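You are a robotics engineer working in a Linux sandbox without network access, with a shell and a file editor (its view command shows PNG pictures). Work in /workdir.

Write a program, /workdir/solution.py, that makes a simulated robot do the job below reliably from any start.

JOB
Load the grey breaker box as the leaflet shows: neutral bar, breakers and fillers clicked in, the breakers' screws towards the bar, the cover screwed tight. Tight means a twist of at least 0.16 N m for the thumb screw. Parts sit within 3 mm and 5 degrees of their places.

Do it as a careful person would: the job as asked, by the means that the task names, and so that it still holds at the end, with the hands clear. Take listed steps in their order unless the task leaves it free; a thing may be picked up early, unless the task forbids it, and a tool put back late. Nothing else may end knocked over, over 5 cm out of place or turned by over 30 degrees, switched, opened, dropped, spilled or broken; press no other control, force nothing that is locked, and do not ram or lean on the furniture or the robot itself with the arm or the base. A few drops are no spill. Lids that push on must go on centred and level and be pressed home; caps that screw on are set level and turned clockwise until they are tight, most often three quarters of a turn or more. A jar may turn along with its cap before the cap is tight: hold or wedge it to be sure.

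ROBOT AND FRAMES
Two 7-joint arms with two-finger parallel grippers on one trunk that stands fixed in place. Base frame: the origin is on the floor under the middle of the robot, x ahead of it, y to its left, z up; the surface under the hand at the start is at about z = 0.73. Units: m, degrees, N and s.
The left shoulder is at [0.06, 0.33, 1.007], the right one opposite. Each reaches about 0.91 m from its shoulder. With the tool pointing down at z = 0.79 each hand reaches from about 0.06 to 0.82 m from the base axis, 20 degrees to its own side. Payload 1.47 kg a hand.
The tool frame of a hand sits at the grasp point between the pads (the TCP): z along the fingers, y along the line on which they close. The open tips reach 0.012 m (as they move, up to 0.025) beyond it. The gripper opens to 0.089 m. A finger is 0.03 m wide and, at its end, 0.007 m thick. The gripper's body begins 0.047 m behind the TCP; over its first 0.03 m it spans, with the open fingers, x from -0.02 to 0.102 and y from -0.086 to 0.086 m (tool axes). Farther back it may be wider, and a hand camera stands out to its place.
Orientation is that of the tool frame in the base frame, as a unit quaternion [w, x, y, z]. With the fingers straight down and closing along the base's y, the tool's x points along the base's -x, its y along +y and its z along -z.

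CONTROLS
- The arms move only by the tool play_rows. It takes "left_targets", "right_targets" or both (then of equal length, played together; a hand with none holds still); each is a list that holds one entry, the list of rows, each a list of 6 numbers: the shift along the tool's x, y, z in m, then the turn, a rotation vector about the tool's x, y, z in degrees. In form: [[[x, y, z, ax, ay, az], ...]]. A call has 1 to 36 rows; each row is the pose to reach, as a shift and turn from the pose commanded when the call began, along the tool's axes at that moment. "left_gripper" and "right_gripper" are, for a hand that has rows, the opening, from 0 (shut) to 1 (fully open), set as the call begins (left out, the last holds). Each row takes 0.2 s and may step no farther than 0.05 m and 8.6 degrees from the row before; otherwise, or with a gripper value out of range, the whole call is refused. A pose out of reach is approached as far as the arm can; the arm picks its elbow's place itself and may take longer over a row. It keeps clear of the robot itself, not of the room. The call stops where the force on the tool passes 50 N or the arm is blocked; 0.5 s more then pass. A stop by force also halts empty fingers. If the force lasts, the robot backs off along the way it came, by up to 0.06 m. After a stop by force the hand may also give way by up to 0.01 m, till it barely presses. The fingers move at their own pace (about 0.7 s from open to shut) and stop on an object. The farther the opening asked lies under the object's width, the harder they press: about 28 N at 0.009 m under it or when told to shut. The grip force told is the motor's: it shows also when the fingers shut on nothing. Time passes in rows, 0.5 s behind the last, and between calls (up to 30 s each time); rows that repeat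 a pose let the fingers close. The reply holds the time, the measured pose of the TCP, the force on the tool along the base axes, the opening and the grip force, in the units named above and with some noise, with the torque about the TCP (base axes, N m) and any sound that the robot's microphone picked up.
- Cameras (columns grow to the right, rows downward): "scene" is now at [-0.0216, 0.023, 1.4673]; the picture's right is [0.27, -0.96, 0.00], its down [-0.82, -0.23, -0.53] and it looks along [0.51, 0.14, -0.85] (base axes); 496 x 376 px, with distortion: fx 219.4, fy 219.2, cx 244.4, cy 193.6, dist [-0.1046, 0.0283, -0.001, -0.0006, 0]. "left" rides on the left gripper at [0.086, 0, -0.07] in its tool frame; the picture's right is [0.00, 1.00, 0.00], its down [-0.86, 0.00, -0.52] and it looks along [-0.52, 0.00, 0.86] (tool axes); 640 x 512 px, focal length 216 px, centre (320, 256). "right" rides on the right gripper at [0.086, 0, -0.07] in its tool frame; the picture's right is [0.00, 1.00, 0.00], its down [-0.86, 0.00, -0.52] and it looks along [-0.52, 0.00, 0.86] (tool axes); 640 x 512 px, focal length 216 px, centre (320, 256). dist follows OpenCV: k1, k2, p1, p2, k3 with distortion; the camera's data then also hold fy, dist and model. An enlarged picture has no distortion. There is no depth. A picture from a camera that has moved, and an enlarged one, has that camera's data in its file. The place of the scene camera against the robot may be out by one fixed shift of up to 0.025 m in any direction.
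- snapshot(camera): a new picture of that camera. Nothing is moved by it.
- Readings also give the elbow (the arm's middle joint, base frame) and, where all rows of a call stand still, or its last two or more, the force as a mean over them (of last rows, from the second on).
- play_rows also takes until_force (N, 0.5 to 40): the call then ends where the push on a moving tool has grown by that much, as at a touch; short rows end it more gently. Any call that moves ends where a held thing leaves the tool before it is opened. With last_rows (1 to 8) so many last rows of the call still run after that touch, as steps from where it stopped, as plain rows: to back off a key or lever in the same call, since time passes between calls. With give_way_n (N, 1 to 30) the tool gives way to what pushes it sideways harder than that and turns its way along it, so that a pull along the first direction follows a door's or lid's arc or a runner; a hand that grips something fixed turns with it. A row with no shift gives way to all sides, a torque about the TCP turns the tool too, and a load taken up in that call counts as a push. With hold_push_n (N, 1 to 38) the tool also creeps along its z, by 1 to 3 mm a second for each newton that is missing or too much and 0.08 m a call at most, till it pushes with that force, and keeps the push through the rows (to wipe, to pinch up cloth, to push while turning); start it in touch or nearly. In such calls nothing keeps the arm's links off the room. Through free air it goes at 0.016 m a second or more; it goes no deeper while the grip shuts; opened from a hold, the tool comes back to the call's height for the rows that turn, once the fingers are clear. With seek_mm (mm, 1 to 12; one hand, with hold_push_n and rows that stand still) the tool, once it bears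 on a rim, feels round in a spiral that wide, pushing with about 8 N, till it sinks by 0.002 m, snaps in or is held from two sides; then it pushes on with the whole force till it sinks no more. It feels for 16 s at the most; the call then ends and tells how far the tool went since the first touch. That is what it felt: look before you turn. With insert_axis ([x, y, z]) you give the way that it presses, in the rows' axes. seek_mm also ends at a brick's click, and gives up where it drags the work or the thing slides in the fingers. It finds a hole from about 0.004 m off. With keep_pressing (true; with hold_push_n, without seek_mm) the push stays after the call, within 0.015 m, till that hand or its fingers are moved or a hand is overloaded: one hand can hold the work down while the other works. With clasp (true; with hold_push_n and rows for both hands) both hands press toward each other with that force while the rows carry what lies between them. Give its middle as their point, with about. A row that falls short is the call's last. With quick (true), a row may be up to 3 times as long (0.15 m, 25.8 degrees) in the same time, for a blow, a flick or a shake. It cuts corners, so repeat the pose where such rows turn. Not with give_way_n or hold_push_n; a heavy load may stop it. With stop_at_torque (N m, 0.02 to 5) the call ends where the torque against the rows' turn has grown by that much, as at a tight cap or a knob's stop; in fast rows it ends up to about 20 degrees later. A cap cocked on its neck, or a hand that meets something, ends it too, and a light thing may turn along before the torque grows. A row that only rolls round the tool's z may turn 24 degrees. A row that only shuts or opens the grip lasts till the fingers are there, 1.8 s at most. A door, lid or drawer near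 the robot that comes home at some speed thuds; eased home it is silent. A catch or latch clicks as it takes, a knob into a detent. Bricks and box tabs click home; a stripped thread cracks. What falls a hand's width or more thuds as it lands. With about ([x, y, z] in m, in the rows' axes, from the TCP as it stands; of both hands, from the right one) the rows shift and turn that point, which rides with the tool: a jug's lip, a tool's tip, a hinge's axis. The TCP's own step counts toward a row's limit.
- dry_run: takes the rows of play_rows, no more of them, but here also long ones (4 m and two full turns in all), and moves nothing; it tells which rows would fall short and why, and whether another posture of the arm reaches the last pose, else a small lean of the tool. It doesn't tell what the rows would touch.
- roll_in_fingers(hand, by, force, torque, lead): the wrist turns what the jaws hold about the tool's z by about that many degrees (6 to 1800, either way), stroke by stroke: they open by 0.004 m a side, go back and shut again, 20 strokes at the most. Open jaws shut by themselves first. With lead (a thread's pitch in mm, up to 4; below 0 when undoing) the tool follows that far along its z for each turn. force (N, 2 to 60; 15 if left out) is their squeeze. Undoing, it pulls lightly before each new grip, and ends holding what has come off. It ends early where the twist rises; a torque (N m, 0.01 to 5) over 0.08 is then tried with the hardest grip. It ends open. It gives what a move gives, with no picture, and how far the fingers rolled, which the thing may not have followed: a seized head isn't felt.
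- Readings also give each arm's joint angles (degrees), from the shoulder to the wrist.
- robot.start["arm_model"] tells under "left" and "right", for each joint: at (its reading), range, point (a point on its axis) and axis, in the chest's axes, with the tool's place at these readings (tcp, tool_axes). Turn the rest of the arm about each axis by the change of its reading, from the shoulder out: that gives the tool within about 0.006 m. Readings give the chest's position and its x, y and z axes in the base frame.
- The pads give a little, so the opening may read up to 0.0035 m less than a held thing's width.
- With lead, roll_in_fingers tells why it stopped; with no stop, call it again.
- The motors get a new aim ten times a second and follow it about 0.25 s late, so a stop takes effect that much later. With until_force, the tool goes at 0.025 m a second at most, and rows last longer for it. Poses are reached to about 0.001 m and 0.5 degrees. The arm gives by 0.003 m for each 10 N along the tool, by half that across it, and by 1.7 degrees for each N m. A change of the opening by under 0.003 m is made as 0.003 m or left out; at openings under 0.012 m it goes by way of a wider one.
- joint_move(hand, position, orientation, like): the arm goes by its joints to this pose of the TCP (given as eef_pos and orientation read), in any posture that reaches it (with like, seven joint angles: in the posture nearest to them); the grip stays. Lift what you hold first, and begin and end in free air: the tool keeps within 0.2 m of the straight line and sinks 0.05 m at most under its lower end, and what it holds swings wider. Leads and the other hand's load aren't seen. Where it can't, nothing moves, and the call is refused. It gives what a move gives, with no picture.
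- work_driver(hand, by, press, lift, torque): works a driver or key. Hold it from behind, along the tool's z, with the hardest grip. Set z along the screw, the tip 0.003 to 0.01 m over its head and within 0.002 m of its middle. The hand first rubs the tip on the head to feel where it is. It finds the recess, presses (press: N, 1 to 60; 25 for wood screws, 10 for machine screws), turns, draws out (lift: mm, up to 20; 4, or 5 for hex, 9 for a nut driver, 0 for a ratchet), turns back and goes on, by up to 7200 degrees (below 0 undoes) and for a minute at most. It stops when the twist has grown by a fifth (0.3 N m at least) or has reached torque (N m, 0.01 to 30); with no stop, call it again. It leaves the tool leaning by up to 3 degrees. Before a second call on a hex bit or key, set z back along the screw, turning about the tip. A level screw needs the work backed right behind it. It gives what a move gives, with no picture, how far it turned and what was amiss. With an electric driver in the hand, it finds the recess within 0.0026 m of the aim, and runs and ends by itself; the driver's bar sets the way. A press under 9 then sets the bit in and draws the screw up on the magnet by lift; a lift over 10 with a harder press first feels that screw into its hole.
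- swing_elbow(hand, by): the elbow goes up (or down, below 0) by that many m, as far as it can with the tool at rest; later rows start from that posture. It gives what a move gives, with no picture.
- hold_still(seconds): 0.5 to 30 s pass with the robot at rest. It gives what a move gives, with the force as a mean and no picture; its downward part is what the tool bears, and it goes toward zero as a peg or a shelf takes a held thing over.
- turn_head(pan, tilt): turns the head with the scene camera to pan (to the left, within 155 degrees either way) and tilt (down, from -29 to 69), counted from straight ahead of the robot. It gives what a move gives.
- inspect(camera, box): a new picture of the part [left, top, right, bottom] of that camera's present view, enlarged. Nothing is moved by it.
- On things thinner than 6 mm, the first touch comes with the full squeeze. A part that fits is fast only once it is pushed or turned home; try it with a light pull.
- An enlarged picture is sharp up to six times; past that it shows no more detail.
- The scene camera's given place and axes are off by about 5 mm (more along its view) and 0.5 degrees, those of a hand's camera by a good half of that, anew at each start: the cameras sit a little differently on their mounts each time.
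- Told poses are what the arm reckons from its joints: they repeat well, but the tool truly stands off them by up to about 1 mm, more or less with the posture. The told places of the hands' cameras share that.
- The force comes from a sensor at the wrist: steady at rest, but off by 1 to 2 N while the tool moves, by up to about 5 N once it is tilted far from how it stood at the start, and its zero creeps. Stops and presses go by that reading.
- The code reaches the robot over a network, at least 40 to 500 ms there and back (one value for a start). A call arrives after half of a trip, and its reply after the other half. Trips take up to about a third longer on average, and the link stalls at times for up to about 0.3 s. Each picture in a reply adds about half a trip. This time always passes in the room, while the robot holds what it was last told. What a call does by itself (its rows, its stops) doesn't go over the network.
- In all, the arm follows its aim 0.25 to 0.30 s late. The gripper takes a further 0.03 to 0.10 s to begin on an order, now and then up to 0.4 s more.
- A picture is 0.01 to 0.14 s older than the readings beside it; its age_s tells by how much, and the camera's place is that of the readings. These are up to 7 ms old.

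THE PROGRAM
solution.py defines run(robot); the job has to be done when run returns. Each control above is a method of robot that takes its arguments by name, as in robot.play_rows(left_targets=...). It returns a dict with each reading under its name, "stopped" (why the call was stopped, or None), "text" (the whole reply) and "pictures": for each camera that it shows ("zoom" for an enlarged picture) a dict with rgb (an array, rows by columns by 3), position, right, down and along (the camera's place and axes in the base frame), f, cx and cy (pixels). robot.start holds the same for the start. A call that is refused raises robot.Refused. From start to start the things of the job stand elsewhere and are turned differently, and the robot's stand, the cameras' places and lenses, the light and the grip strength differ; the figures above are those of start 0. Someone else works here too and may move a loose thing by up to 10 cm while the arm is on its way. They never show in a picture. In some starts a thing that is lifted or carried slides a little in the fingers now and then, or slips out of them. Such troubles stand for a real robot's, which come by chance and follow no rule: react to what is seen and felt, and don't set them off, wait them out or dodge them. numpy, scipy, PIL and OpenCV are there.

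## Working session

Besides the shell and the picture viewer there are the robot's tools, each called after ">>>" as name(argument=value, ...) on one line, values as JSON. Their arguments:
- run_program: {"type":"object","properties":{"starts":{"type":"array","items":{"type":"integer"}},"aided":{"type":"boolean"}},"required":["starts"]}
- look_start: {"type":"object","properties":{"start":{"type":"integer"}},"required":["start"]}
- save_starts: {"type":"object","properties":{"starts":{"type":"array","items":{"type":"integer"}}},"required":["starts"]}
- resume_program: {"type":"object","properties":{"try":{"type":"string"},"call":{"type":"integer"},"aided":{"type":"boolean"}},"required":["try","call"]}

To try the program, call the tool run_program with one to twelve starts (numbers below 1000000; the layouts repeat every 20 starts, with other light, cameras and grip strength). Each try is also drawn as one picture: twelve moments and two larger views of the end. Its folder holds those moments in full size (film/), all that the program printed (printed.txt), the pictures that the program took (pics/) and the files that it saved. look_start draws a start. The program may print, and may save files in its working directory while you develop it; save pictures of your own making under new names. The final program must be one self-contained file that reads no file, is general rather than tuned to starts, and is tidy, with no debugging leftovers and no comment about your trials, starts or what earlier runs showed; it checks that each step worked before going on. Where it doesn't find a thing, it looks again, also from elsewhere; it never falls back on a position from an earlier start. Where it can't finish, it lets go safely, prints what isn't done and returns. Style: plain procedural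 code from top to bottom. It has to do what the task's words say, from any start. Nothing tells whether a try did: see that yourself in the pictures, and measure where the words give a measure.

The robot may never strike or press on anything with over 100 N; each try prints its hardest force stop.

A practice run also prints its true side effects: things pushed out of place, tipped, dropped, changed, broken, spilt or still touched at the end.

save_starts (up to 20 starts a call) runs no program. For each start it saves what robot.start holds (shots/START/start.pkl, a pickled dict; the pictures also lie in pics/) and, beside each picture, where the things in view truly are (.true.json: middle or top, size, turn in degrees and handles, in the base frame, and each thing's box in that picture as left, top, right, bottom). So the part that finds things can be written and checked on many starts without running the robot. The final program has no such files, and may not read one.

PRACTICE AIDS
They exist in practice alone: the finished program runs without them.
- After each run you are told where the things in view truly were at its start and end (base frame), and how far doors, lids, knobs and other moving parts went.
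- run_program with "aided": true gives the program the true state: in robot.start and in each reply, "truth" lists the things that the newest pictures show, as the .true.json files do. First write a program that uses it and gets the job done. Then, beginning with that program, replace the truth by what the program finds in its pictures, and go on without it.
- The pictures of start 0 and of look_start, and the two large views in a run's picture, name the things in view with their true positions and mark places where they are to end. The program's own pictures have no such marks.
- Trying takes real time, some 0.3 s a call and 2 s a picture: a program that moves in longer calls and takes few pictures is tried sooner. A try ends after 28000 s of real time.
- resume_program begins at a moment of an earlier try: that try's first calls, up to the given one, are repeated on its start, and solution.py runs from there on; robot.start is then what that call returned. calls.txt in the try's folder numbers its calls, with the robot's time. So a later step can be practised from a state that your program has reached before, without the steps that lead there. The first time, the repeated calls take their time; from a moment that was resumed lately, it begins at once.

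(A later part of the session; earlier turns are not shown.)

```bash
cd /workdir && cat src/k_handling.py src/l_job.py src/z_run.py
```

```text
# ---------------------------------------------------------------- taking, passing on and setting down

def same_place(thing, first, second):
    distance, angle = apart(first, second, SHAPES[thing["kind"]]["middle"])
    return distance < 0.004 and angle < 5


def let_go(world, hand, back=0.08):
    """Opens the fingers a little and draws the hand back along them."""
    for thing in in_state(world, hand):
        thing.update(pose=pose_of(world, thing), state="loose")
    set_fingers(world, {hand: opened(reading(world, hand, "grip_width"))})
    go_straight(world, hand, tool(world, hand) @ shift(z=-back))


def close_in(world, hand, thing, index):
    """Goes in from the backed-off pose and grips the thing by that grasp."""
    grasp, width, _, seats = (column[index] for column in grasps(thing["kind"]))
    goal = pose_of(world, thing) @ grasp
    move(world, {hand: backed_off(goal)}, rest=0)
    move(world, {hand: goal}, rest=3, until_force=6)
    if 0.0007 < apart(tool(world, hand), goal)[0] < 0.003:
        move(world, {hand: goal})
    if apart(tool(world, hand), goal)[0] < 0.003:
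        set_fingers(world, {hand: 0.0})
        if -0.004 < reading(world, hand, "grip_width") - width < 0.003:
            thing.update(state=hand, grip=grasp, width=width, seats=seats)
            return
        set_fingers(world, {hand: opened(width)})
    move(world, {hand: backed_off(tool(world, hand))})
    if thing["state"] == "loose":
        thing["state"] = "lost"
    raise Mishap(f"the {hand} hand missed the {thing['kind']}")


def take(world, hand, thing, index):
    """Grips a loose thing after a fresh look. Tells whether it did; not so if the thing lies otherwise than planned."""
    grasp, width = (column[index] for column in grasps(thing["kind"])[:2])
    planned = thing["pose"]
    park(world, OTHER[hand])
    set_fingers(world, {hand: opened(width)})
    travel(world, hand, backed_off(planned @ grasp), [planned @ grasp])
    wide = look(world, hand)
    check_place(world, thing, [close_up(world, hand, thing) if thing["kind"] in MAIN_CLASS else wide])
    about = [other for other in in_state(world, "loose") if other is not thing
             and np.linalg.norm(middle_of(world, other) - (planned @ grasp)[:3, 3]) < 0.2]
    if note_missing(world, [wide], about):
        raise Mishap("the things round about have been moved")
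    if not same_place(thing, planned, thing["pose"]):
        return False
    close_in(world, hand, thing, index)
    return True


def hand_over(world, thing, index):
    """Passes a held thing to the other hand, unless a look shows that it sits otherwise than planned."""
    giver, taker = thing["state"], OTHER[thing["state"]]
    grasp, width = (column[index] for column in grasps(thing["kind"])[:2])
    planned = meeting_poses(world, giver, thing["grip"], grasp[None])[0]
    park(world, taker)
    set_fingers(world, {taker: opened(width)})
    travel(world, giver, planned @ thing["grip"])
    travel(world, taker, backed_off(planned @ grasp), [planned @ grasp])
    act(world, "hold_still", seconds=0.5)
    check_hold(world, giver)
    check_grip(world, thing, [close_up(world, hand, thing) for hand in HANDS])
    if same_place(thing, planned, pose_of(world, thing)):
        close_in(world, taker, thing, index)
        let_go(world, giver, 0.1)
        check_hold(world, taker)


def fetch(world, thing, goals, seating, depth=0):
    """Gets a thing into a hand that can put it at one of the goals. Gives that goal."""
    for _ in range(8):
        if thing["kind"] == "bar" and thing["state"] == "loose" and not thing["studied"]:
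            study_bar(world, thing)
        _, steps, goal = plan(world, thing, goals, seating)
        if not steps and depth < 2:
            make_way(world, thing, goals, seating, depth + 1)
        elif not steps:
            break
        elif thing["state"] == "loose":
            hand, index = steps[0]
            if take(world, hand, thing, index):
                go_straight(world, hand, shift(z=0.085) @ tool(world, hand))
        elif len(steps) > 1:
            hand_over(world, thing, steps[1][1])
        else:
            park(world, OTHER[thing["state"]])
            return goal
    raise Mishap(f"no way is found to bring the {thing['kind']} to its place")


def aside_goals(world, thing, reserved=()):
    lies = resting_poses(thing["kind"])[1:3] if thing["kind"] == "screw" else resting_poses(thing["kind"])[:3]
    if thing["state"] == "loose":
        lies = [max(resting_poses(thing["kind"]), key=lambda lie: lie[2, :3] @ thing["pose"][2, :3])]
        reserved = [*reserved, (SHAPES[thing["kind"]], thing["pose"])]
    return free_places(world, thing, [turn("z", yaw) @ lie for lie in lies for yaw in range(0, 360, 45)], reserved)


def make_way(world, thing, goals, seating, depth):
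    """Where a thing cannot be brought to its goals, moves a neighbour that is in the way, or else the thing."""
    if thing["state"] == "loose":
        distances = [(np.linalg.norm(middle_of(world, other) - middle_of(world, thing)), other)
                     for other in small_loose(world) if other is not thing and other["kind"] != "screw"]
        near = [other for distance, other in sorted(distances, key=lambda pair: pair[0]) if distance < 0.14]
        for ignored in [[other] for other in near] + [near] * bool(near):
            if plan(world, thing, goals, seating, ignored)[1]:
                for other in ignored:
                    if plan(world, other, aside_goals(world, other), False)[1]:
                        return set_down(world, other, aside_goals(world, other), depth)
    set_down(world, thing, aside_goals(world, thing), depth)


def set_down(world, thing, goals, depth=0):
    """Brings a thing to one of the goals and leaves it there."""
    if not goals:
        raise Mishap(f"there is no room for the {thing['kind']}")
    goal = fetch(world, thing, goals, False, depth)
    hand = thing["state"]
    travel(world, hand, shift(z=0.085) @ goal @ thing["grip"], [goal @ thing["grip"]])
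    if thing["kind"] in MAIN_CLASS:
        check_grip(world, thing, [close_up(world, hand, thing)])
    idle = force_on(world, hand)
    go_straight(world, hand, shift(z=0.075) @ goal @ thing["grip"])
    move(world, {hand: shift(z=0.008) @ goal @ thing["grip"]}, until_force=6)
    height = lower_to_touch(world, hand, goal @ thing["grip"])
    ease_off(world, hand, idle)
    if height > 0.006:
        go_straight(world, hand, shift(z=0.08) @ tool(world, hand))
        raise Mishap(f"something lies where the {thing['kind']} was to go")
    let_go(world, hand)
    thing["pose"] = goal


# ---------------------------------------------------------------- the steps of the job

LAYOUT = [("green", 0.5), ("red", 2), ("blue", 3), ("red", 4), ("red", 6), ("blue", 7), ("blue", 8)]
FILLER_SLOTS = (5, 9)
COVER_SEAT = shift(z=0.056)
PRESS_POINTS = {"bar": (0, 0, 18), "filler": (0, 0, 27), **dict.fromkeys(BREAKERS, (0, -13, 63.2))}


def slot_seat(slot, height=SLOT_Z):
    return placed(np.eye(4), (slot - 4.5) * PITCH, SLOT_Y, height)


def both_ways(seat):
    return [seat, seat @ turn("z", 180)]


def hole_seats(hole):
    """A screw that stands in this hole of the cover, on its thread."""
    return [placed(COVER_SEAT, *hole, COVER_TOP - 3.8) @ turn("z", yaw) for yaw in range(0, 360, 30)]


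def handiest(world, kind, goals):
    """The thing of this kind to work on next: one that is in a hand, or the one that is easiest to get."""
    for thing in in_state(world, *HANDS):
        if thing["kind"] == kind:
            return thing
        set_down(world, thing, aside_goals(world, thing))
    things = [thing for thing in in_state(world, "loose") if thing["kind"] == kind]
    if not things:
        world["searched"] = False
        raise Mishap(f"no {kind} is to be seen")
    return min(things, key=lambda thing: plan(world, thing, goals, True)[0])


def hold_over(world, thing, seats):
    """Brings a thing over one of its seats and looks at both. Gives the seat."""
    for _ in range(4):
        goal = fetch(world, thing, [world["housing"]["pose"] @ seat for seat in seats], True)
        hand, seat = thing["state"], inverse(world["housing"]["pose"]) @ goal
        travel(world, hand, shift(z=0.085) @ goal @ thing["grip"], [goal @ thing["grip"]])
        views = [look(world, hand), close_up(world, hand, thing, 0.03)]
        check_grip(world, thing, views[1:])
        check_place(world, world["housing"], views)
        if len(plan(world, thing, [world["housing"]["pose"] @ seat], True)[1]) == 1:
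            return seat
    raise Mishap(f"the {thing['kind']} cannot be held over its seat")


def lower_into(world, thing, seat, aside=0.0):
    """Lowers a held thing until it bears on its seat, coming down a little aside (mm) from its neighbour."""
    hand, goal = thing["state"], world["housing"]["pose"] @ seat
    go_straight(world, hand, placed(goal, aside, 0, 80) @ thing["grip"])
    idle = force_on(world, hand)
    if not move(world, {hand: placed(goal, aside, 0, 13) @ thing["grip"]}, until_force=6)["stopped"]:
        for x, y in ((0, 0), (1.2, 0), (-1.2, 0), (0, 1.2), (0, -1.2), (2.4, 0)):
            go_straight(world, hand, placed(goal, x + aside / 4, y, 11) @ thing["grip"])
            if lower_to_touch(world, hand, placed(goal, x + aside / 4, y) @ thing["grip"]) < 0.003:
                return idle
            ease_off(world, hand, idle)
    go_straight(world, hand, shift(z=0.085) @ goal @ thing["grip"])
    raise Mishap(f"the {thing['kind']} does not go into its seat")


def clipped_things(world):
    return [thing for thing in in_state(world, "seated") if thing["kind"] in PRESS_POINTS]


def all_clicked(world):
    """Whether a snap has been heard for each seated thing, and one more for each that popped out again."""
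    return world["snaps"] - world["pops"] >= len(clipped_things(world))


def press(world, hand, idle, most):
    """Pushes down, harder and harder, until all has clicked or the force is most; then eases off."""
    for _ in range(12):
        if all_clicked(world) or (force_on(world, hand) - idle)[2] > most:
            break
        push_step(world, hand, idle, 0.0025)
    ease_off(world, hand, idle)


def press_home(world, thing):
    """Presses a thing that sits in its seat with the shut fingertips."""
    point = placed(pose_of(world, thing), *PRESS_POINTS[thing["kind"]])
    goals = [pose @ DOWN @ shift(z=-tip_depth(0.0)) for pose in both_ways(point)]
    hand, goal = min(itertools.product(HANDS, goals),
                     key=lambda pair: strain(world, *pair) + 5 * apart(tool(world, pair[0]), pair[1])[0])
    park(world, OTHER[hand])
    set_fingers(world, {hand: 0.0})
    travel(world, hand, shift(z=0.035) @ goal, [goal])
    idle = force_on(world, hand)
    move(world, {hand: shift(z=0.008) @ goal}, until_force=6)
    if lower_to_touch(world, hand, goal) < 0.004:
        press(world, hand, idle, 38)
    go_straight(world, hand, shift(z=0.07) @ goal)


def press_all_home(world, near):
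    """Presses the seated things, those near this one first, until all have clicked."""
    distances = [np.linalg.norm(middle_of(world, thing) - middle_of(world, near)) for thing in clipped_things(world)]
    for index in np.argsort(distances):
        if not all_clicked(world):
            press_home(world, clipped_things(world)[index])


def click_in(world, kind, seats):
    thing = handiest(world, kind, [world["housing"]["pose"] @ seat for seat in seats])
    seat = hold_over(world, thing, seats)
    hand = thing["state"]
    idle = lower_into(world, thing, seat, 1.4 if kind in BREAKERS else 0.0)
    thing.update(state="seated", seat=seat)
    press(world, hand, idle, 27)
    let_go(world, hand)
    press_all_home(world, thing)
    if not all_clicked(world):
        thing.update(pose=pose_of(world, thing), state="loose")
        raise Mishap(f"the {kind} does not click in")


def pull_housing(world):
    """Draws the housing nearer if some of its seats are out of reach."""
    housing = world["housing"]
    seats = [placed(np.eye(4), *hole, 190) for hole in HOLES] + [placed(np.eye(4), 0, HOLDER_Y, 165)]
    for pull in np.arange(0.0, 0.2, 0.01):
        goal = shift(*-pull * world["board"][:3, 1]) @ housing["pose"]
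        stretch = np.array([wrist_state(hand, goal @ seats @ DOWN)[0] for hand in HANDS])
        if stretch.min(0).max() < (0.62 if pull else 0.638):
            break
    if not pull:
        return
    lane = [(SHAPES["housing"], shift(*-back * world["board"][:3, 1]) @ housing["pose"])
            for back in (pull / 2, pull, pull + 0.015)]
    for thing in small_loose(world):
        if thing["kind"] != "screw" and clearance(SHAPES[thing["kind"]], thing["pose"], lane[:2])[0] < 0.006:
            set_down(world, thing, aside_goals(world, thing, lane))
    steps = plan(world, housing, [goal], False)[1]
    if not steps or not take(world, steps[0][0], housing, steps[0][1]):
        raise Mishap("the housing cannot be gripped")
    hand = housing["state"]
    move(world, {hand: shift(*-pull * world["board"][:3, 1]) @ tool(world, hand)}, step=0.008)
    let_go(world, hand, 0.12)
    check_place(world, world["housing"], [look(world, hand)])


def handle_grips(world, poses):
    """For each hand the best grip on a handle of the cover that suits all these poses of it, or None."""
    table, widths, costs, _ = grasps("handles")
    fixed, loose, grips = fixtures(world, world["cover"]), shapes_of(world, small_loose(world)), {}
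    for hand in HANDS:
        total = costs + sum(np.where(SIDE[hand] * (pose @ table - pose)[:, 1, 3] > 0.1,
                                     working_costs(world, hand, pose @ table, widths, fixed, loose), np.inf)
                            for pose in poses)
        if np.isinf(total.min()):
            return None
        grips[hand] = table[total.argmin()]
    return grips


def carry_cover(world, grips, goal, step=0.025, **options):
    """Moves the cover with both hands in step."""
    starts = {hand: tool(world, hand) @ inverse(grip) for hand, grip in grips.items()}
    distance, angle = apart(starts["left"], goal)
    count = int(max(distance / step, angle / 2)) + 1
    ways = {hand: [nudged(start, share * step_between(start, goal, np.zeros(3)), start[:3, 3]) @ grips[hand]
                   for share in np.arange(1, count + 1) / count] for hand, start in starts.items()}
    stopped = follow(world, ways, rest=3, **options)["stopped"]
    if min(reading(world, hand, "grip_width") for hand in HANDS) < 0.044:
        raise Mishap("the cover has slipped out of a hand")
    return stopped


def cover_height(world, grips, goal):
    return max((tool(world, hand) - goal @ grip)[2, 3] for hand, grip in grips.items())


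def put_cover_on(world):
    cover, housing = world["cover"], world["housing"]
    if cover["state"] != "loose" or not handle_grips(world, [cover["pose"], housing["pose"] @ COVER_SEAT]):
        places = free_places(world, cover, [turn("z", heading(housing["pose"]) + yaw) for yaw in (0, -8, 8)], count=8)
        set_down(world, cover, [pose for pose in places if handle_grips(world, [pose, housing["pose"] @ COVER_SEAT])])
    grips = handle_grips(world, [cover["pose"], housing["pose"] @ COVER_SEAT])
    if not grips:
        raise Mishap("the cover's handles are out of reach")
    planned = cover["pose"]
    set_fingers(world, dict.fromkeys(HANDS, 0.066))
    park(world, "right")
    for hand in HANDS:
        travel(world, hand, backed_off(planned @ grips[hand]), [planned @ grips[hand]])
    check_place(world, cover, [look(world, hand) for hand in HANDS])
    if not same_place(cover, planned, cover["pose"]):
        raise Mishap("the cover lies otherwise than it did")
    stopped = move(world, {hand: cover["pose"] @ grip for hand, grip in grips.items()}, until_force=6)["stopped"]
    set_fingers(world, dict.fromkeys(HANDS, 0.066 if stopped else 0.0))
    try:
        if any(abs(reading(world, hand, "grip_width") - 0.049) > 0.003 for hand in HANDS):
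            raise Mishap("the hands missed the cover's handles")
        cover.update(state="left", grip=grips["left"], width=0.05, seats=False)
        carry_cover(world, grips, levelled(cover["pose"], BOARD_Z + 0.1))
        carry_cover(world, grips, shift(z=0.044) @ housing["pose"] @ COVER_SEAT)
        views = [look(world, hand) for hand in HANDS]
        check_place(world, world["housing"], views)
        pose, match = fit(SHAPES["cover"], pose_of(world, cover), views, scene_of(world, cover),
                          stiffness((5, 5, 3), (3, 2, 2), housing["pose"][:3, :3]))
        if match > 0.4:
            grips = {hand: inverse(pose) @ tool(world, hand) for hand in HANDS}
        goal = housing["pose"] @ COVER_SEAT
        for x, y in ((0, 0), (0, 1.2), (0, -1.2), (1.2, 0), (-1.2, 0), (1.2, 1.5), (-1.2, 1.5), (1.2, -1.5), (-1.2, -1.5)):
            carry_cover(world, grips, placed(goal, x, y, 26))
            carry_cover(world, grips, placed(goal, x, y, -5), 0.002, until_force=6)
            if cover_height(world, grips, goal) < 0.0022:
                cover.update(state="seated", seat=COVER_SEAT)
                break
        else:
            carry_cover(world, grips, shift(z=0.044) @ goal)
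            carry_cover(world, grips, levelled(planned, BOARD_Z + 0.1))
            carry_cover(world, grips, shift(z=-0.003) @ planned, 0.004, until_force=6)
            raise Mishap("the cover does not go on")
    finally:
        if cover["state"] != "seated":
            cover["state"] = "lost"
        set_fingers(world, dict.fromkeys(HANDS, 0.066))
        move(world, {hand: backed_off(tool(world, hand)) for hand in HANDS})


def hole_stretch(world, hand, hole):
    return wrist_state(hand, placed(world["housing"]["pose"], *hole, 190) @ DOWN)[0]


def screw_in(world, hole):
    """Sets a screw in the hole and turns it tight. A free hole serves to pass it to the other hand."""
    housing = world["housing"]
    goals = [housing["pose"] @ seat for seat in hole_seats(hole)]
    thing = handiest(world, "screw", goals)
    if len(plan(world, thing, goals, True)[1]) != 1:
        free = [other for other in world["free holes"] if other != hole]
        if free:
            relay = min(free, key=lambda other: max(hole_stretch(world, hand, other) for hand in HANDS))
            seat = hold_over(world, thing, hole_seats(relay))
            hand = thing["state"]
            ease_off(world, hand, lower_into(world, thing, seat))
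            let_go(world, hand)
            thing["pose"] = housing["pose"] @ seat
    seat = hold_over(world, thing, hole_seats(hole))
    hand = thing["state"]
    ease_off(world, hand, lower_into(world, thing, seat))
    thing.update(state="seated", seat=placed(seat, z=-5.6))
    begun, rolled, tight = tool(world, hand), 0.0, 0
    while tight < 2 and rolled < 3000:
        move(world, {hand: frame(begun[:3, :3], (*begun[:2, 3], tool(world, hand)[2, 3]))})
        reply = act(world, "roll_in_fingers", hand=hand, by=1100, lead=1.0, torque=0.25)
        rolled += max(abs(reply["fingers rolled"]), 100)
        tight = tight + 1 if "twist" in (reply["stopped"] or "") else 0
    sunk = begun[2, 3] - tool(world, hand)[2, 3]
    go_straight(world, hand, shift(z=0.085) @ tool(world, hand))
    if tight < 2 or sunk < 0.003:
        thing.update(pose=pose_of(world, thing), state="lost")
        raise Mishap("the screw does not draw tight")
    world["free holes"].remove(hole)


def carry_out(world, step, *arguments):
    """Does a step, trying again after a mishap, with a fresh search if a thing has gone missing."""
    for attempt in range(8):
        missing = len(in_state(world, "lost"))
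        try:
            if missing and not world["searched"]:
                search(world)
                missing = len(in_state(world, "lost"))
            if world["housing"]["state"] == "lost" or world["cover"]["state"] == "lost":
                world["searched"] = False
                raise Mishap("the housing or the cover is not to be seen")
            return step(world, *arguments)
        except (Mishap, world["robot"].Refused) as mishap:
            if attempt == 7:
                raise
            print(f"Trying again: {mishap}")
            world["searched"] &= len(in_state(world, "lost")) <= missing


def new_world(robot):
    housing, cover = new_thing("housing"), new_thing("cover")
    kit = ["bar"] + [kind for kind, _ in LAYOUT] + ["screw"] * len(HOLES) + ["filler"] * len(FILLER_SLOTS)
    return {"robot": robot, "readings": dict(robot.start), "snaps": 0, "pops": 0, "searched": False,
            "mounts": {hand: np.eye(4) for hand in HANDS}, "barred": {hand: [] for hand in HANDS},
            "focus": {hand: robot.start["pictures"][hand]["f"] for hand in HANDS}, "free holes": list(HOLES),
            "housing": housing, "cover": cover, "things": [housing, cover] + [new_thing(kind) for kind in kit]}


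def steps_of(world):
    """The steps of the leaflet in their order: name, function and arguments."""
    steps = [("housing within reach", pull_housing),
             ("neutral bar", click_in, "bar", both_ways(placed(np.eye(4), 0, HOLDER_Y, HOLDER_Z)))]
    steps += [(f"{kind} breaker in slot {int(slot) + 1}", click_in, kind, [slot_seat(slot)]) for kind, slot in LAYOUT]
    steps += [("cover", put_cover_on)]
    holes = sorted(HOLES, key=lambda hole: -hole_stretch(world, "right", hole))
    steps += [(f"thumb screw {number + 1}", screw_in, hole) for number, hole in enumerate(holes)]
    return steps + [(f"filler in slot {slot + 1}", click_in, "filler", both_ways(slot_seat(slot, 58.0)))
                    for slot in FILLER_SLOTS]


def run(robot):
    world = new_world(robot)
    survey(world)
    steps = steps_of(world)
    try:
        while steps:
            carry_out(world, *steps[0][1:])
            steps.pop(0)
        for hand in HANDS:
            park(world, hand)
    except (Mishap, robot.Refused) as mishap:
        print(f"Stopped: {mishap}. Not done: {', '.join(step[0] for step in steps)}.")
```

```bash
cd /workdir && cat dev/debug.py dev/lib.py dev/ed.py dev/b.sh dev/l.sh dev/v.py dev/build.py dev/t17.py dev/t18.py; ls runs | tail -15; nproc; free -g
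```

```text
# ======== dev only
import pickle, time, traceback, io
_L = open('debug.txt', 'w'); _V = []; _W = {}
def _log(*a):
    r = _W['w']['readings'] if _W else {}
    print('%6.1f' % r.get('clock', 0), *a, file=_L, flush=True)
def _p(T): return '%s %s' % (np.round(T[:3, 3] * 1000, 1).tolist(), Rotation.from_matrix(T[:3, :3]).as_euler('xyz', degrees=True).round(1).tolist())
_NAME = {id(v): k for k, v in SHAPES.items()}
def _state(w):
    return dict(things=[dict(t) for t in w['things']], readings={k: v for k, v in w['readings'].items() if k not in ('pictures', 'truth')},
                **{k: w.get(k) for k in ('board', 'leaflet', 'meeting', 'mounts', 'focus', 'searched', 'snaps', 'pops')}, barred={h: list(b) for h, b in w['barred'].items()}, free=list(w['free holes']))
_new_world = new_world
def new_world(robot):
    _W['w'] = w = _new_world(robot); _W['n'] = 0; _W['depth'] = 0; _W['t0'] = time.time()
    dry = robot.dry_run
    class R:
        Refused = robot.Refused; start = robot.start
        def __getattr__(self, name):
            def call(**k):
                _W['n'] += 1; r = getattr(robot, name)(**k)
                if name == 'dry_run' and 'every row is in' not in r['text']: _log('    dry', r['text'][:230])
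                return r
            return call
    w['robot'] = R()
    return w
_act = act
def act(world, control, **k):
    r = _act(world, control, **k)
    if control in ('snapshot', 'inspect', 'dry_run') and 'heard' not in r['text']: return r
    hs = [h for h in HANDS if h + '_targets' in k or k.get('hand') == h]
    heard = r['text'][r['text'].find('heard'):][:40].split('\n')[0] if 'heard' in r['text'] else ''
    _log('      #%d' % _W['n'], control[:4], *['%s %s F%s w%.1f q%s' % (h[0], np.round(reading(world, h, 'eef_pos') * 1000, 1).tolist(), r[h + '_contact_force'], r[h + '_grip_width'] * 1000, np.round(r[h + '_joint angles']).astype(int).tolist()) for h in hs],
         r.get('fingers rolled', ''), heard, ('STOP ' + r['stopped'][:90]) if r['stopped'] else '')
    return r
_look = look
def look(world, hand, *a):
    v = _look(world, hand, *a); v['id'] = len(_V)
    _V.append(dict(v, rgb=cv2.imencode('.jpg', v['rgb'], [cv2.IMWRITE_JPEG_QUALITY, 95])[1], blurred={}, hands=[(float(f['box middles'][0, 1] * 2000 - 7), p) for f, p in v['hands']], state=_state(world), call=_W['n']))
    return v
_fit = fit
def fit(form, pose, views, scene, prior, *a, **k):
    P, q = _fit(form, pose, views, scene, prior, *a, **k)
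    if len(views) <= 2 and (not a or q < 0.45 or a[0] == (3, 2, 1.5)) and not (abs(prior[3:, 3:].trace() - 26271) < 50 and not a): _log('    fit', _NAME.get(id(form)), [v['id'] for v in views], '%.2f' % q, (step_between(pose, P, form['middle']) * [1e3, 1e3, 1e3, 57.3, 57.3, 57.3]).round(1).tolist(), 'quick' if a else '')
    return P, q
_rwr = right_way_round
def right_way_round(kind, pose, views, scene, margin):
    P = _rwr(kind, pose, views, scene, margin)
    if kind in BREAKERS + ('bar',) and len(views) <= 2: _log('    way', kind, [round(float(telltale(kind, pose, v, scene)), 2) for v in views], '' if P is pose else 'FLIPPED')
    return P
_plan = plan
def plan(world, thing, goals, seating, ignored=()):
    r = _plan(world, thing, goals, seating, ignored); _log('   plan', thing['kind'], thing['state'], '%.1f' % r[0], [(h[0], int(k)) for h, k in r[1]], len(ignored) or ''); return r
def _wrap(name):
    f = globals()[name]
    def g(world, *a, **k):
        _log(name.upper(), *[x['kind'] + ' ' + _p(pose_of(world, x)) if isinstance(x, dict) and 'kind' in x and x['state'] != 'lost' else x for x in a if isinstance(x, (str, int, tuple, dict, np.integer))])
        if name in ('click_in', 'put_cover_on', 'screw_in', 'pull_housing'): _W.setdefault('marks', []).append((name, _W['n'], _state(world)))
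        try: return f(world, *a, **k)
        except Mishap as m:
            if not hasattr(m, 'seen'): m.seen = 1; _log('!!!!', m)
            raise
    globals()[name] = g
for _n in 'survey search study_bar take hand_over make_way set_down hold_over lower_into press_home click_in pull_housing put_cover_on screw_in'.split(): _wrap(_n)
_run = run
def run(robot):
    try: _run(robot)
    except Exception: print(traceback.format_exc()[-1200:])
    finally:
        w = _W['w']; print('calls', _W['n'], 'views', len(_V), 'clock', w['readings']['clock'], 'real', round(time.time() - _W['t0']), 'seated', len(in_state(w, 'seated')))
        pickle.dump((_V, _W.get('marks'), _state(w)), open('log.pkl', 'wb'))

_check_grip = check_grip
def check_grip(world, thing, views):
    a = pose_of(world, thing); _check_grip(world, thing, views); d = apart(a, pose_of(world, thing), SHAPES[thing['kind']]['middle'])
    if d[0] > 0.002 or d[1] > 1.5: _log('    GRIP CHANGED', (step_between(a, pose_of(world, thing), SHAPES[thing['kind']]['middle']) * [1e3, 1e3, 1e3, 57.3, 57.3, 57.3]).round(1).tolist())
import glob, pickle, json, time, sys
for _f in sorted(glob.glob('/workdir/src/[a-y]_*.py')): exec(compile(open(_f).read(), _f, 'exec'))
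from PIL import Image, ImageDraw
np.set_printoptions(precision=4,suppress=True,linewidth=200)
_G={}
def oldview(p,mount=np.eye(4)):
    R=np.c_[p['right'],p['down'],p['along']]; u,s,v=np.linalg.svd(R); told=frame(u@v,p['position'])
    hands=[]
    for o in HANDS:
        w=round(p[o+'_w'],3)
        if w not in _G: _G[w]=gripper_shape(round(w*1000))
        hands.append((_G[w],frame(p[o+'_pose'][1],p[o+'_pose'][0])))
    return dict(rgb=p['rgb'],told=told,camera=told@mount,f=p['f'],centre=np.array([p['cx'],p['cy']])-0.5,blurred={},hands=hands,hand=p['hand'],tag=p['tag'])
def draw(view,scene,sc=1,reach=0.003,found=True):
    I=Image.fromarray(view['rgb']); I=I.resize((int(I.width*sc),int(I.height*sc)),Image.BICUBIC); d=ImageDraw.Draw(I)
    for i,(form,pose) in enumerate(scene):
        f=probe(form,pose,view,scene[:i]+scene[i+1:],reach)
        if not f: continue
        uv=(pixels(view,f['points'])[0]+0.5)*sc
        fl=np.maximum(0.35*MM,0.55*f['pixel'])
        m=(np.sqrt(f['strengths'])*np.exp(-0.5*(f['offsets']/(1.6*fl[:,None]))**2)).max(1)
        for (u,v),k in zip(uv,m): d.ellipse([u-1,v-1,u+1,v+1],fill=(0,255,0) if k>0.5 else (255,0,255))
    return I
def tile(ims,cols,out='/workdir/pics/m.png'):
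    w=max(i.width for i in ims);h=max(i.height for i in ims)
    W=Image.new('RGB',(w*cols,h*((len(ims)+cols-1)//cols)))
    for k,i in enumerate(ims): W.paste(i,((k%cols)*w,(k//cols)*h))
    W.save(out)
def truth(i):
    T={}
    for c in ['scene','left','right']:
        for t in json.load(open(f'/workdir/shots/{i%20}/pics/000_{c}.true.json'))['things']: T[(t['name'],tuple(t['centre']))]=t
    return list(T.values())
def upright(t): return shift(*t['centre'][:2],t['foot_top_z'][0])@turn('z',t['yaw'])
def show(T): return f"{T[:3,3]*1000} rpy {Rotation.from_matrix(T[:3,:3]).as_euler('xyz',degrees=True).round(2)}"
def edge_stats(form,pose,views,scene,reach=0.004,minn=8):
    """offsets of each model edge, by least squares over the views"""
    G={}
    for v in views:
        f=probe(form,pose,v,scene,reach)
        if not f: continue
        mer=f['strengths']*np.exp(-0.5*(f['offsets']/reach)**2); k=mer.argmax(1); r=np.arange(len(k))
        P=carry(inverse(pose),f['points']); N=f['normals']@pose[:3,:3]
        idx=[np.linalg.norm(form['samples'][:,0]-p,axis=1).argmin() for p in P]
        for j,p,n,o,m in zip(idx,P,N,f['offsets'][r,k],mer[r,k]):
            if m<0.3: continue
            t=form['samples'][j,1]; a=abs(t).argmax()
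            if abs(t[a])<0.999: continue
            key=tuple('*' if b==a else round(p[b]*1000,1) for b in range(3))
            G.setdefault(key,[]).append(np.r_[n,o])
    for key,A in sorted(G.items(),key=lambda kv:str(kv[0])):
        A=np.array(A)
        if len(A)<minn: continue
        w=np.ones(len(A)); x=np.zeros(3)
        for _ in range(10):
            H=A[:,:3].T@(A[:,:3]*w[:,None])+0.02*np.eye(3); x=np.linalg.solve(H,A[:,:3].T@(w*A[:,3])); w=1/(1+((A[:,3]-A[:,:3]@x)/0.0003)**2)
        sd=0.3*np.sqrt(np.diag(np.linalg.inv(H)))
        print('  ',[float(k) if k!='*' else k for k in key],len(A),' '.join(f"{'xyz'[b]}={key[b]+x[b]*1000:.2f}({sd[b]:.1f})" for b in range(3) if key[b]!='*'))
def mk(t,r): return frame(Rotation.from_rotvec(np.radians(r)).as_matrix(),np.array(t)/1000)
M15={'left':mk([-1.3,1.66,2.1],[-.09,.075,.015]),'right':mk([-1.54,2.27,3.67],[.134,-.242,.064])}
def crop(view,P,half,scene=(),size=400,gamma=0.75):
    uv,d=pixels(view,np.asarray(P)); w=half*view['f']/d; sc=size/2/w
    A=np.array([[sc,0,size/2-sc*uv[0]],[0,sc,size/2-sc*uv[1]]])
    im=cv2.warpAffine(view['rgb'],A,(size,size),flags=cv2.INTER_CUBIC)
    I=Image.fromarray((255*(im/255.)**gamma).astype(np.uint8)); dr=ImageDraw.Draw(I)
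    scene=list(scene)
    for i,(form,pose) in enumerate(scene):
        f=probe(form,pose,view,scene[:i]+scene[i+1:],0.003)
        if not f: continue
        q=pixels(view,f['points'])[0]*sc+A[:,2]
        fl=np.maximum(0.35*MM,0.55*f['pixel'])
        m=(np.sqrt(f['strengths'])*np.exp(-0.5*(f['offsets']/(1.6*fl[:,None]))**2)).max(1)
        for (u,v),k in zip(q,m): dr.ellipse([u-1,v-1,u+1,v+1],fill=(0,255,0) if k>0.5 else (255,0,255))
    return I
def lying(form,x,y,yaw,side,z=0.742):
    R=turn('z',yaw)@turn('x' if form is SHAPES['bar'] else 'y',90*side); c=carry(R,form['corners']); m=carry(R,form['middle'])
    return shift(x-m[0],y-m[1],z-c[:,2].min())@R
def best_lying(form,x,y,vs):
    res=[]
    for side in (1,-1):
        for yaw in range(0,360,15):
            P,q=fit(form,lying(form,x,y,yaw,side),vs[:3],[],RESTING,(8,4)); res.append((q,P))
    P=max(res,key=lambda r:r[0])[1]
    return fit(form,P,vs,[],RESTING)

def load_views(path):
    V=pickle.load(open(path,'rb'))
    for v in V: v['hands']=[(gripper_shape(round(w)),p) for w,p in v['hands']]
    return V
def named(T,n): return [t for t in T if t['name']==n]
NAMES={'red':'twenty amp breaker','blue':'fifteen amp breaker','green':'double breaker','bar':'neutral bar','filler':'filler plate','screw':'thumb screw','housing':'breaker housing','cover':'breaker cover'}
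KIT=['bar','green']+['red','blue']*3+['screw']*4+['filler']*2
def err(kind,pose,T):
    m=carry(pose,SHAPES[kind]['middle']); t=min(named(T,NAMES[kind]),key=lambda t:np.linalg.norm(t['centre']-m))
    return ((m-t['centre'])*1000).round(1),t['tilt'],round(np.degrees(np.arccos(np.clip(pose[2,2],-1,1)))),t['yaw']
def offline_world(s):
    M,F=pickle.load(open(f'/workdir/runs/013_start{s}/found.pkl','rb'))
    w={'things':[new_thing(k,p) for k,p in F],'barred':{h:[] for h in HANDS}}
    w['housing'],w['cover']=w['things'][:2]; B=w['board']=shift(z=-.014)@F[1][1]
    far=carry(inverse(B)@F[0][1],SHAPES['housing']['corners'])[:,1].max()
    w['leaflet']=B@shift(y=max(.12,far),z=-.012)@turn('x',-27); w['meeting']=np.array([.40,.03,.93])
    return w
def load_log(run):
    V,marks,final=pickle.load(open(f'/workdir/runs/{run}/log.pkl','rb'))
    for v in V:
        v['jpg']=v['rgb']; v['rgb']=cv2.imdecode(v['rgb'],1); v['hands']=[(gripper_shape(round(w)),p) for w,p in v['hands']]
    return V,marks,final
def world_of(st):
    w=dict(st); w['things']=[dict(t) for t in st['things']]; w['housing'],w['cover']=w['things'][:2]; w['free holes']=st['free']; return w
import re
def rep(f, old, new):
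    p='/workdir/src/'+f; s=open(p).read(); assert s.count(old)==1,(f,s.count(old),old[:60]); open(p,'w').write(s.replace(old,new))
def fn(f, name, new):
    """replace the top-level function name by the text new (may hold several functions)"""
    p='/workdir/src/'+f; s=open(p).read()
    m=re.search(r'^def %s\(.*?(?=^\S|\Z)'%name, s, re.S|re.M)
    start=m.start(); m2=re.compile(r'\n\n\n(?=\S)|\n\Z').search(s,start)
    new=new.strip('\n')
    open(p,'w').write(s[:start]+new+s[m2.start():] if new else s[:start-3]+s[m2.start():])
cd /workdir && python dev/build.py src/z_run.py dev/debug.py "$@"
# l.sh run from to [q]: compact log
f=runs/$1/debug.txt
if [ "$4" = q ]; then awk -v a=$2 -v b=$3 '$1>=a && $1<=b' $f | sed 's/play //; s/STOP stopped in row/ST/; s/: the force on.*//; s/, /,/g; s/   */ /g' | cut -c1-190
else awk -v a=$2 -v b=$3 '$1>=a && $1<=b' $f | sed 's/q\[[^]]*\]//g; s/play //; s/STOP stopped in row/ST/; s/ (.* hand): the force on.*//; s/, /,/g; s/   */ /g' | cut -c1-170; fi
# v.py run id id ... [-n no overlay]: draws the views with what the program believed
exec(open('/workdir/dev/lib.py').read())
V,_,_=load_log(sys.argv[1]); ims=[]
for a in sys.argv[2:]:
    v=V[int(a.rstrip('n'))]; w=world_of(v['state'])
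    v2=dict(v); sc=[] if a.endswith('n') or w['board'] is None else scene_of(w)[1:]
    I=draw(v,sc,640/v['rgb'].shape[1]); I=Image.fromarray((255*(np.asarray(I)/255.)**0.8).astype(np.uint8)); ImageDraw.Draw(I).text((4,4),a+' '+v['hand'],fill=(255,255,0)); ims.append(I)
tile(ims,min(len(ims),2 if len(ims)<5 else 3))
import sys,glob
parts=sorted(glob.glob('/workdir/src/[a-y]_*.py'))+(sys.argv[1:] or ['/workdir/src/z_run.py'])
open('/workdir/solution.py','w').write(''.join(open(p).read() for p in parts))
import py_compile; py_compile.compile('/workdir/solution.py',cfile='/tmp/s.pyc',doraise=True)
print(sum(1 for _ in open('/workdir/solution.py')),'lines')
exec(open('/workdir/dev/lib.py').read())
print(named(truth(4),'thumb screw')[0])
C=[]
for s,i in ((44,73),(40,70),(42,83),(43,81),(46,67),(47,69),(48,89),(49,81),(45,187)):
    V,_,_=load_log(f'017_start{s}'); v=V[i]; w=world_of(v['state']); t=in_state(w,*HANDS)[0]
    C.append((v,pose_of(w,t),scene_of(w,t),tool(w,t['state'])))
    if s==44: V44=V
def head(R,z0,z1,ci,ch,bi,bh):
    A=np.arange(24)*2*np.pi/24
    return shape([drum(0,0,2.8,(0,z0),'grey',8),solid([(r*np.cos(a),r*np.sin(a),z) for a in A for r,z in ((R-bi,z0),(R,z0+bh),(R,z1-ch),(R-ci,z1))],'black')],[(span(3),span(3),(0,13))],1.5)
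def score(p):
    f=head(*p); r=[fit(f,P,[v],sc,stiffness((1.5,.7,.3),(.1,.1,.1),own[:3,:3]),(3,2,1.5)) for v,P,sc,own in C]
    return np.array([q for _,q in r]),[ (inverse(own)@Q-inverse(own)@P)[:3,3]*1000 for (Q,_),(v,P,sc,own) in zip(r,C)]
for p in [(11.4,13,25,0,0,0,0),(11.4,13,25,1.5,1.5,0,0),(11.4,13,24,1,1.5,0,0),(11.4,13,24,1.2,1.2,0,0),(11.4,12,24,1.2,1.2,1.2,1.2),(11.4,12,24,1.5,1.5,1.5,1.5),(11.4,13,25,1.5,1.5,1.5,1.5),(11.4,13,24,1.2,1.2,1.2,1.2),(11.4,14,24,1.2,1.2,0,0),(11.4,13,23,1.2,1.2,0,0)]:
    q,d=score(p); print(p,q.mean().round(2),q.min().round(2),np.mean(d,0).round(2),np.std(d,0).round(2))
exec(open('/workdir/dev/lib.py').read())
ims=[]
for s,i in ((41,89),(42,59),(43,39),(43,53),(43,51),(45,66),(49,51)):
    V,_,_=load_log(f'017_start{s}'); v=V[i]; w=world_of(v['state']); t=in_state(w,*HANDS)[0]
    form=SHAPES[t['kind']]; P=pose_of(w,t); own=tool(w,t['state']); sc=scene_of(w,t)
    print(s,i,t['kind'],end=' ')
    for pr in (stiffness((1.5,.7,10),(.3,.5,.3),own[:3,:3]),stiffness((10,1,10),(.5,20,.5),own[:3,:3])):
        Q,q=max((fit(form,own@shift(z=z)@inverse(t['grip']),[v],sc,pr,(4,3,2,1.5)) for z in (0,.004,.008,.012)),key=lambda r:r[1])
        print('%.2f'%q,(step_between(inverse(own)@P,inverse(own)@Q,np.zeros(3))*[1e3,1e3,1e3,57.3,57.3,57.3]).round(1),end=' ')
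        if len(ims)<6 and (s,i) in ((41,89),(43,39),(43,53)): ims.append(crop(v,carry(P,form['middle']),0.05,[(form,Q)]+sc,420))
    print()
tile(ims[0::2]+ims[1::2],3)
014_start23
014_start35
015_start23
015_start35
016_start23
017_start40
017_start41
017_start42
017_start43
017_start44
017_start45
017_start46
017_start47
017_start48
017_start49
2
               total        used        free      shared  buff/cache   available
Mem:               3           0           3           0           0           3
Swap:              0           0           0
```

```bash
cd /workdir && for s in 41 42 43 45; do echo == $s; grep -n -A14 -m1 SCREW_IN runs/017_start$s/debug.txt | grep -v '#' | cut -c1-170; done; python dev/t17.py
```

```text
== 41
515: 841.4 SCREW_IN (-146.5, 71.5)
516- 841.4    plan screw loose inf [] 
517- 841.4    plan screw loose inf [] 
518- 841.4    plan screw loose inf [] 
519- 841.4    plan screw loose inf [] 
520- 841.4    plan screw loose inf [] 
521- 841.4 HOLD_OVER screw [575.7, -182.6, 749.0] [0.0, -0.0, 53.1]
522- 841.4    plan screw loose 2.5 [('r', 8)] 
523- 841.4 TAKE right screw [575.7, -182.6, 749.0] [0.0, -0.0, 53.1] 8
527- 850.5     fit screw [107] 0.89 [0.6, -1.0, -0.0, -0.0, -0.0, 7.1] 
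528- 850.5    plan screw loose 2.5 [('r', 8)] 
529- 850.5 TAKE right screw [576.3, -183.6, 749.0] [0.0, -0.0, 60.2] 8
== 42
445: 684.2 SCREW_IN (-146.5, 71.5)
446- 684.2    plan screw loose inf [] 
447- 684.2    plan screw loose inf [] 
448- 684.2    plan screw loose inf [] 
449- 684.2    plan screw loose inf [] 
450- 684.2    plan screw loose inf [] 
451- 684.2 HOLD_OVER screw [589.5, -207.8, 749.0] [0.0, -0.0, 59.3]
452- 684.2    plan screw loose 2.5 [('r', 7)] 
453- 684.2 TAKE right screw [589.5, -207.8, 749.0] [0.0, -0.0, 59.3] 7
457- 693.3     fit screw [65] 0.92 [0.3, 0.1, -0.0, -0.0, -0.0, 6.8] 
458- 693.3    plan screw loose 2.5 [('r', 7)] 
459- 693.3 TAKE right screw [589.9, -207.7, 749.0] [0.0, -0.0, 66.1] 7
== 43
453: 815.7 SCREW_IN (-146.5, 71.5)
454- 815.7    plan screw loose 3.0 [('l', 5)] 
455- 815.7    plan screw loose 3.5 [('l', 5)] 
456- 815.7    plan screw loose 3.6 [('l', 6)] 
457- 815.7    plan screw loose inf [] 
458- 815.7    plan screw loose 3.0 [('l', 5)] 
459- 815.7 HOLD_OVER screw [464.0, -189.5, 749.0] [0.0, -0.0, 62.5]
460- 815.7    plan screw loose 3.0 [('l', 5)] 
461- 815.7 TAKE left screw [464.0, -189.5, 749.0] [0.0, -0.0, 62.5] 5
465- 829.1     fit screw [69] 0.91 [0.4, 0.8, -0.0, -0.0, 0.0, 6.9] 
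466- 829.1    plan screw loose 3.0 [('l', 5)] 
467- 829.1 TAKE left screw [464.4, -188.7, 749.0] [0.0, -0.0, 69.3] 5
== 45
640: 991.3 SCREW_IN (146.5, -71.5)
641- 991.3    plan screw loose inf [] 
642- 991.3    plan screw loose inf [] 
643- 991.3    plan screw loose inf [] 
644- 991.3    plan screw loose inf [] 
645- 991.3    plan screw loose inf [] 
646- 991.3 HOLD_OVER screw [709.8, -194.5, 749.0] [0.0, 0.0, 56.6]
647- 991.3    plan screw loose 3.1 [('r', 3)] 
648- 991.3 TAKE right screw [709.8, -194.5, 749.0] [0.0, 0.0, 56.6] 3
652-1002.9     fit screw [89] 0.89 [0.2, 0.1, -0.0, -0.0, 0.0, 3.1] 
{'name': 'thumb screw', 'centre': [0.464, -0.233, 0.761], 'size': [0.023, 0.023, 0.025], 'yaw': -92.0, 'tilt': 0, 'foot_top_z': [0.749, 0.774], 'box': [302, 215, 316, 231]}
(11.4, 13, 25, 0, 0, 0, 0) 0.51 0.4 [ 0.35 -0.05  0.07] [0.95 0.24 0.03]
(11.4, 13, 25, 1.5, 1.5, 0, 0) 0.85 0.62 [ 0.05 -0.01  0.04] [1.38 0.43 0.07]
(11.4, 13, 24, 1, 1.5, 0, 0) 0.87 0.78 [-0.18 -0.02 -0.02] [1.42 0.42 0.08]
(11.4, 13, 24, 1.2, 1.2, 0, 0) 0.87 0.8 [-0.23 -0.02 -0.03] [1.43 0.42 0.09]
(11.4, 12, 24, 1.2, 1.2, 1.2, 1.2) 0.86 0.82 [-0.15 -0.03 -0.03] [1.43 0.4  0.09]
(11.4, 12, 24, 1.5, 1.5, 1.5, 1.5) 0.76 0.67 [-0.16 -0.03 -0.07] [1.42 0.36 0.08]
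(11.4, 13, 25, 1.5, 1.5, 1.5, 1.5) 0.81 0.76 [ 0.67 -0.02 -0.01] [1.42 0.39 0.08]
(11.4, 13, 24, 1.2, 1.2, 1.2, 1.2) 0.71 0.62 [ 0.19 -0.04 -0.05] [1.43 0.33 0.08]
(11.4, 14, 24, 1.2, 1.2, 0, 0) 0.74 0.65 [ 0.14 -0.03 -0.05] [1.44 0.35 0.08]
(11.4, 13, 23, 1.2, 1.2, 0, 0) 0.67 0.57 [-0.65 -0.05 -0.09] [1.37 0.28 0.07]
```

```bash
cd /workdir && awk '/SCREW_IN/{f=1} f' runs/017_start41/debug.txt | grep -v '#' | cut -c1-170 | head -40; ls runs/017_start41 runs/017_start41/film
```

```text
 841.4 SCREW_IN (-146.5, 71.5)
 841.4    plan screw loose inf [] 
 841.4    plan screw loose inf [] 
 841.4    plan screw loose inf [] 
 841.4    plan screw loose inf [] 
 841.4    plan screw loose inf [] 
 841.4 HOLD_OVER screw [575.7, -182.6, 749.0] [0.0, -0.0, 53.1]
 841.4    plan screw loose 2.5 [('r', 8)] 
 841.4 TAKE right screw [575.7, -182.6, 749.0] [0.0, -0.0, 53.1] 8
 850.5     fit screw [107] 0.89 [0.6, -1.0, -0.0, -0.0, -0.0, 7.1] 
 850.5    plan screw loose 2.5 [('r', 8)] 
 850.5 TAKE right screw [576.3, -183.6, 749.0] [0.0, -0.0, 60.2] 8
 853.9     fit screw [109] 0.92 [0.1, 0.1, -0.0, -0.0, 0.0, 6.7] 
 853.9    plan screw loose 2.5 [('r', 7)] 
 853.9 TAKE right screw [576.4, -183.5, 749.0] [0.0, -0.0, 66.8] 7
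 857.9     fit screw [111] 0.92 [-0.6, -0.4, -0.0, -0.0, -0.0, -8.2] 
 857.9    plan screw loose 2.5 [('r', 8)] 
 857.9 TAKE right screw [575.9, -183.9, 749.0] [-0.0, -0.0, 58.7] 8
 861.6     fit screw [113] 0.91 [0.2, 0.3, -0.0, -0.0, 0.0, -6.2] 
 861.6    plan screw loose 2.5 [('r', 8)] 
 861.6 TAKE right screw [576.1, -183.6, 749.0] [-0.0, 0.0, 52.5] 8
 865.0     fit screw [115] 0.92 [-0.1, -0.1, -0.0, -0.0, -0.0, -7.1] 
 865.0    plan screw loose 2.5 [('r', 8)] 
 865.0 TAKE right screw [576.0, -183.7, 749.0] [-0.0, 0.0, 45.4] 8
 868.3     fit screw [117] 0.89 [0.2, 0.2, -0.0, -0.0, 0.0, -6.4] 
 868.3    plan screw loose 2.5 [('r', 8)] 
 868.3 TAKE right screw [576.2, -183.5, 749.0] [-0.0, 0.0, 39.0] 8
 871.7     fit screw [119] 0.90 [-0.1, -0.1, -0.0, -0.0, -0.0, 6.5] 
 871.7    plan screw loose 2.5 [('r', 8)] 
 871.7 TAKE right screw [576.1, -183.6, 749.0] [-0.0, 0.0, 45.4] 8
 875.1     fit screw [121] 0.93 [0.1, -0.0, -0.0, -0.0, 0.0, 6.4] 
 875.1 !!!! no way is found to bring the screw to its place
 875.1 SCREW_IN (-146.5, 71.5)
 875.1    plan screw loose inf [] 
 875.1    plan screw loose inf [] 
 875.1    plan screw loose inf [] 
 875.1    plan screw loose inf [] 
 875.1    plan screw loose inf [] 
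 875.1 HOLD_OVER screw [576.2, -183.6, 749.0] [-0.0, 0.0, 51.8]
 875.1    plan screw loose 2.5 [('r', 8)] 
runs/017_start41:
calls.txt
debug.txt
film
film.png
log.pkl
pics
printed.txt
solution.py

runs/017_start41/film:
00_0s.png
01_68s.png
02_105s.png
03_143s.png
04_206s.png
05_255s.png
06_357s.png
07_447s.png
08_623s.png
09_772s.png
10_1005s.png
11_1087s.png
```

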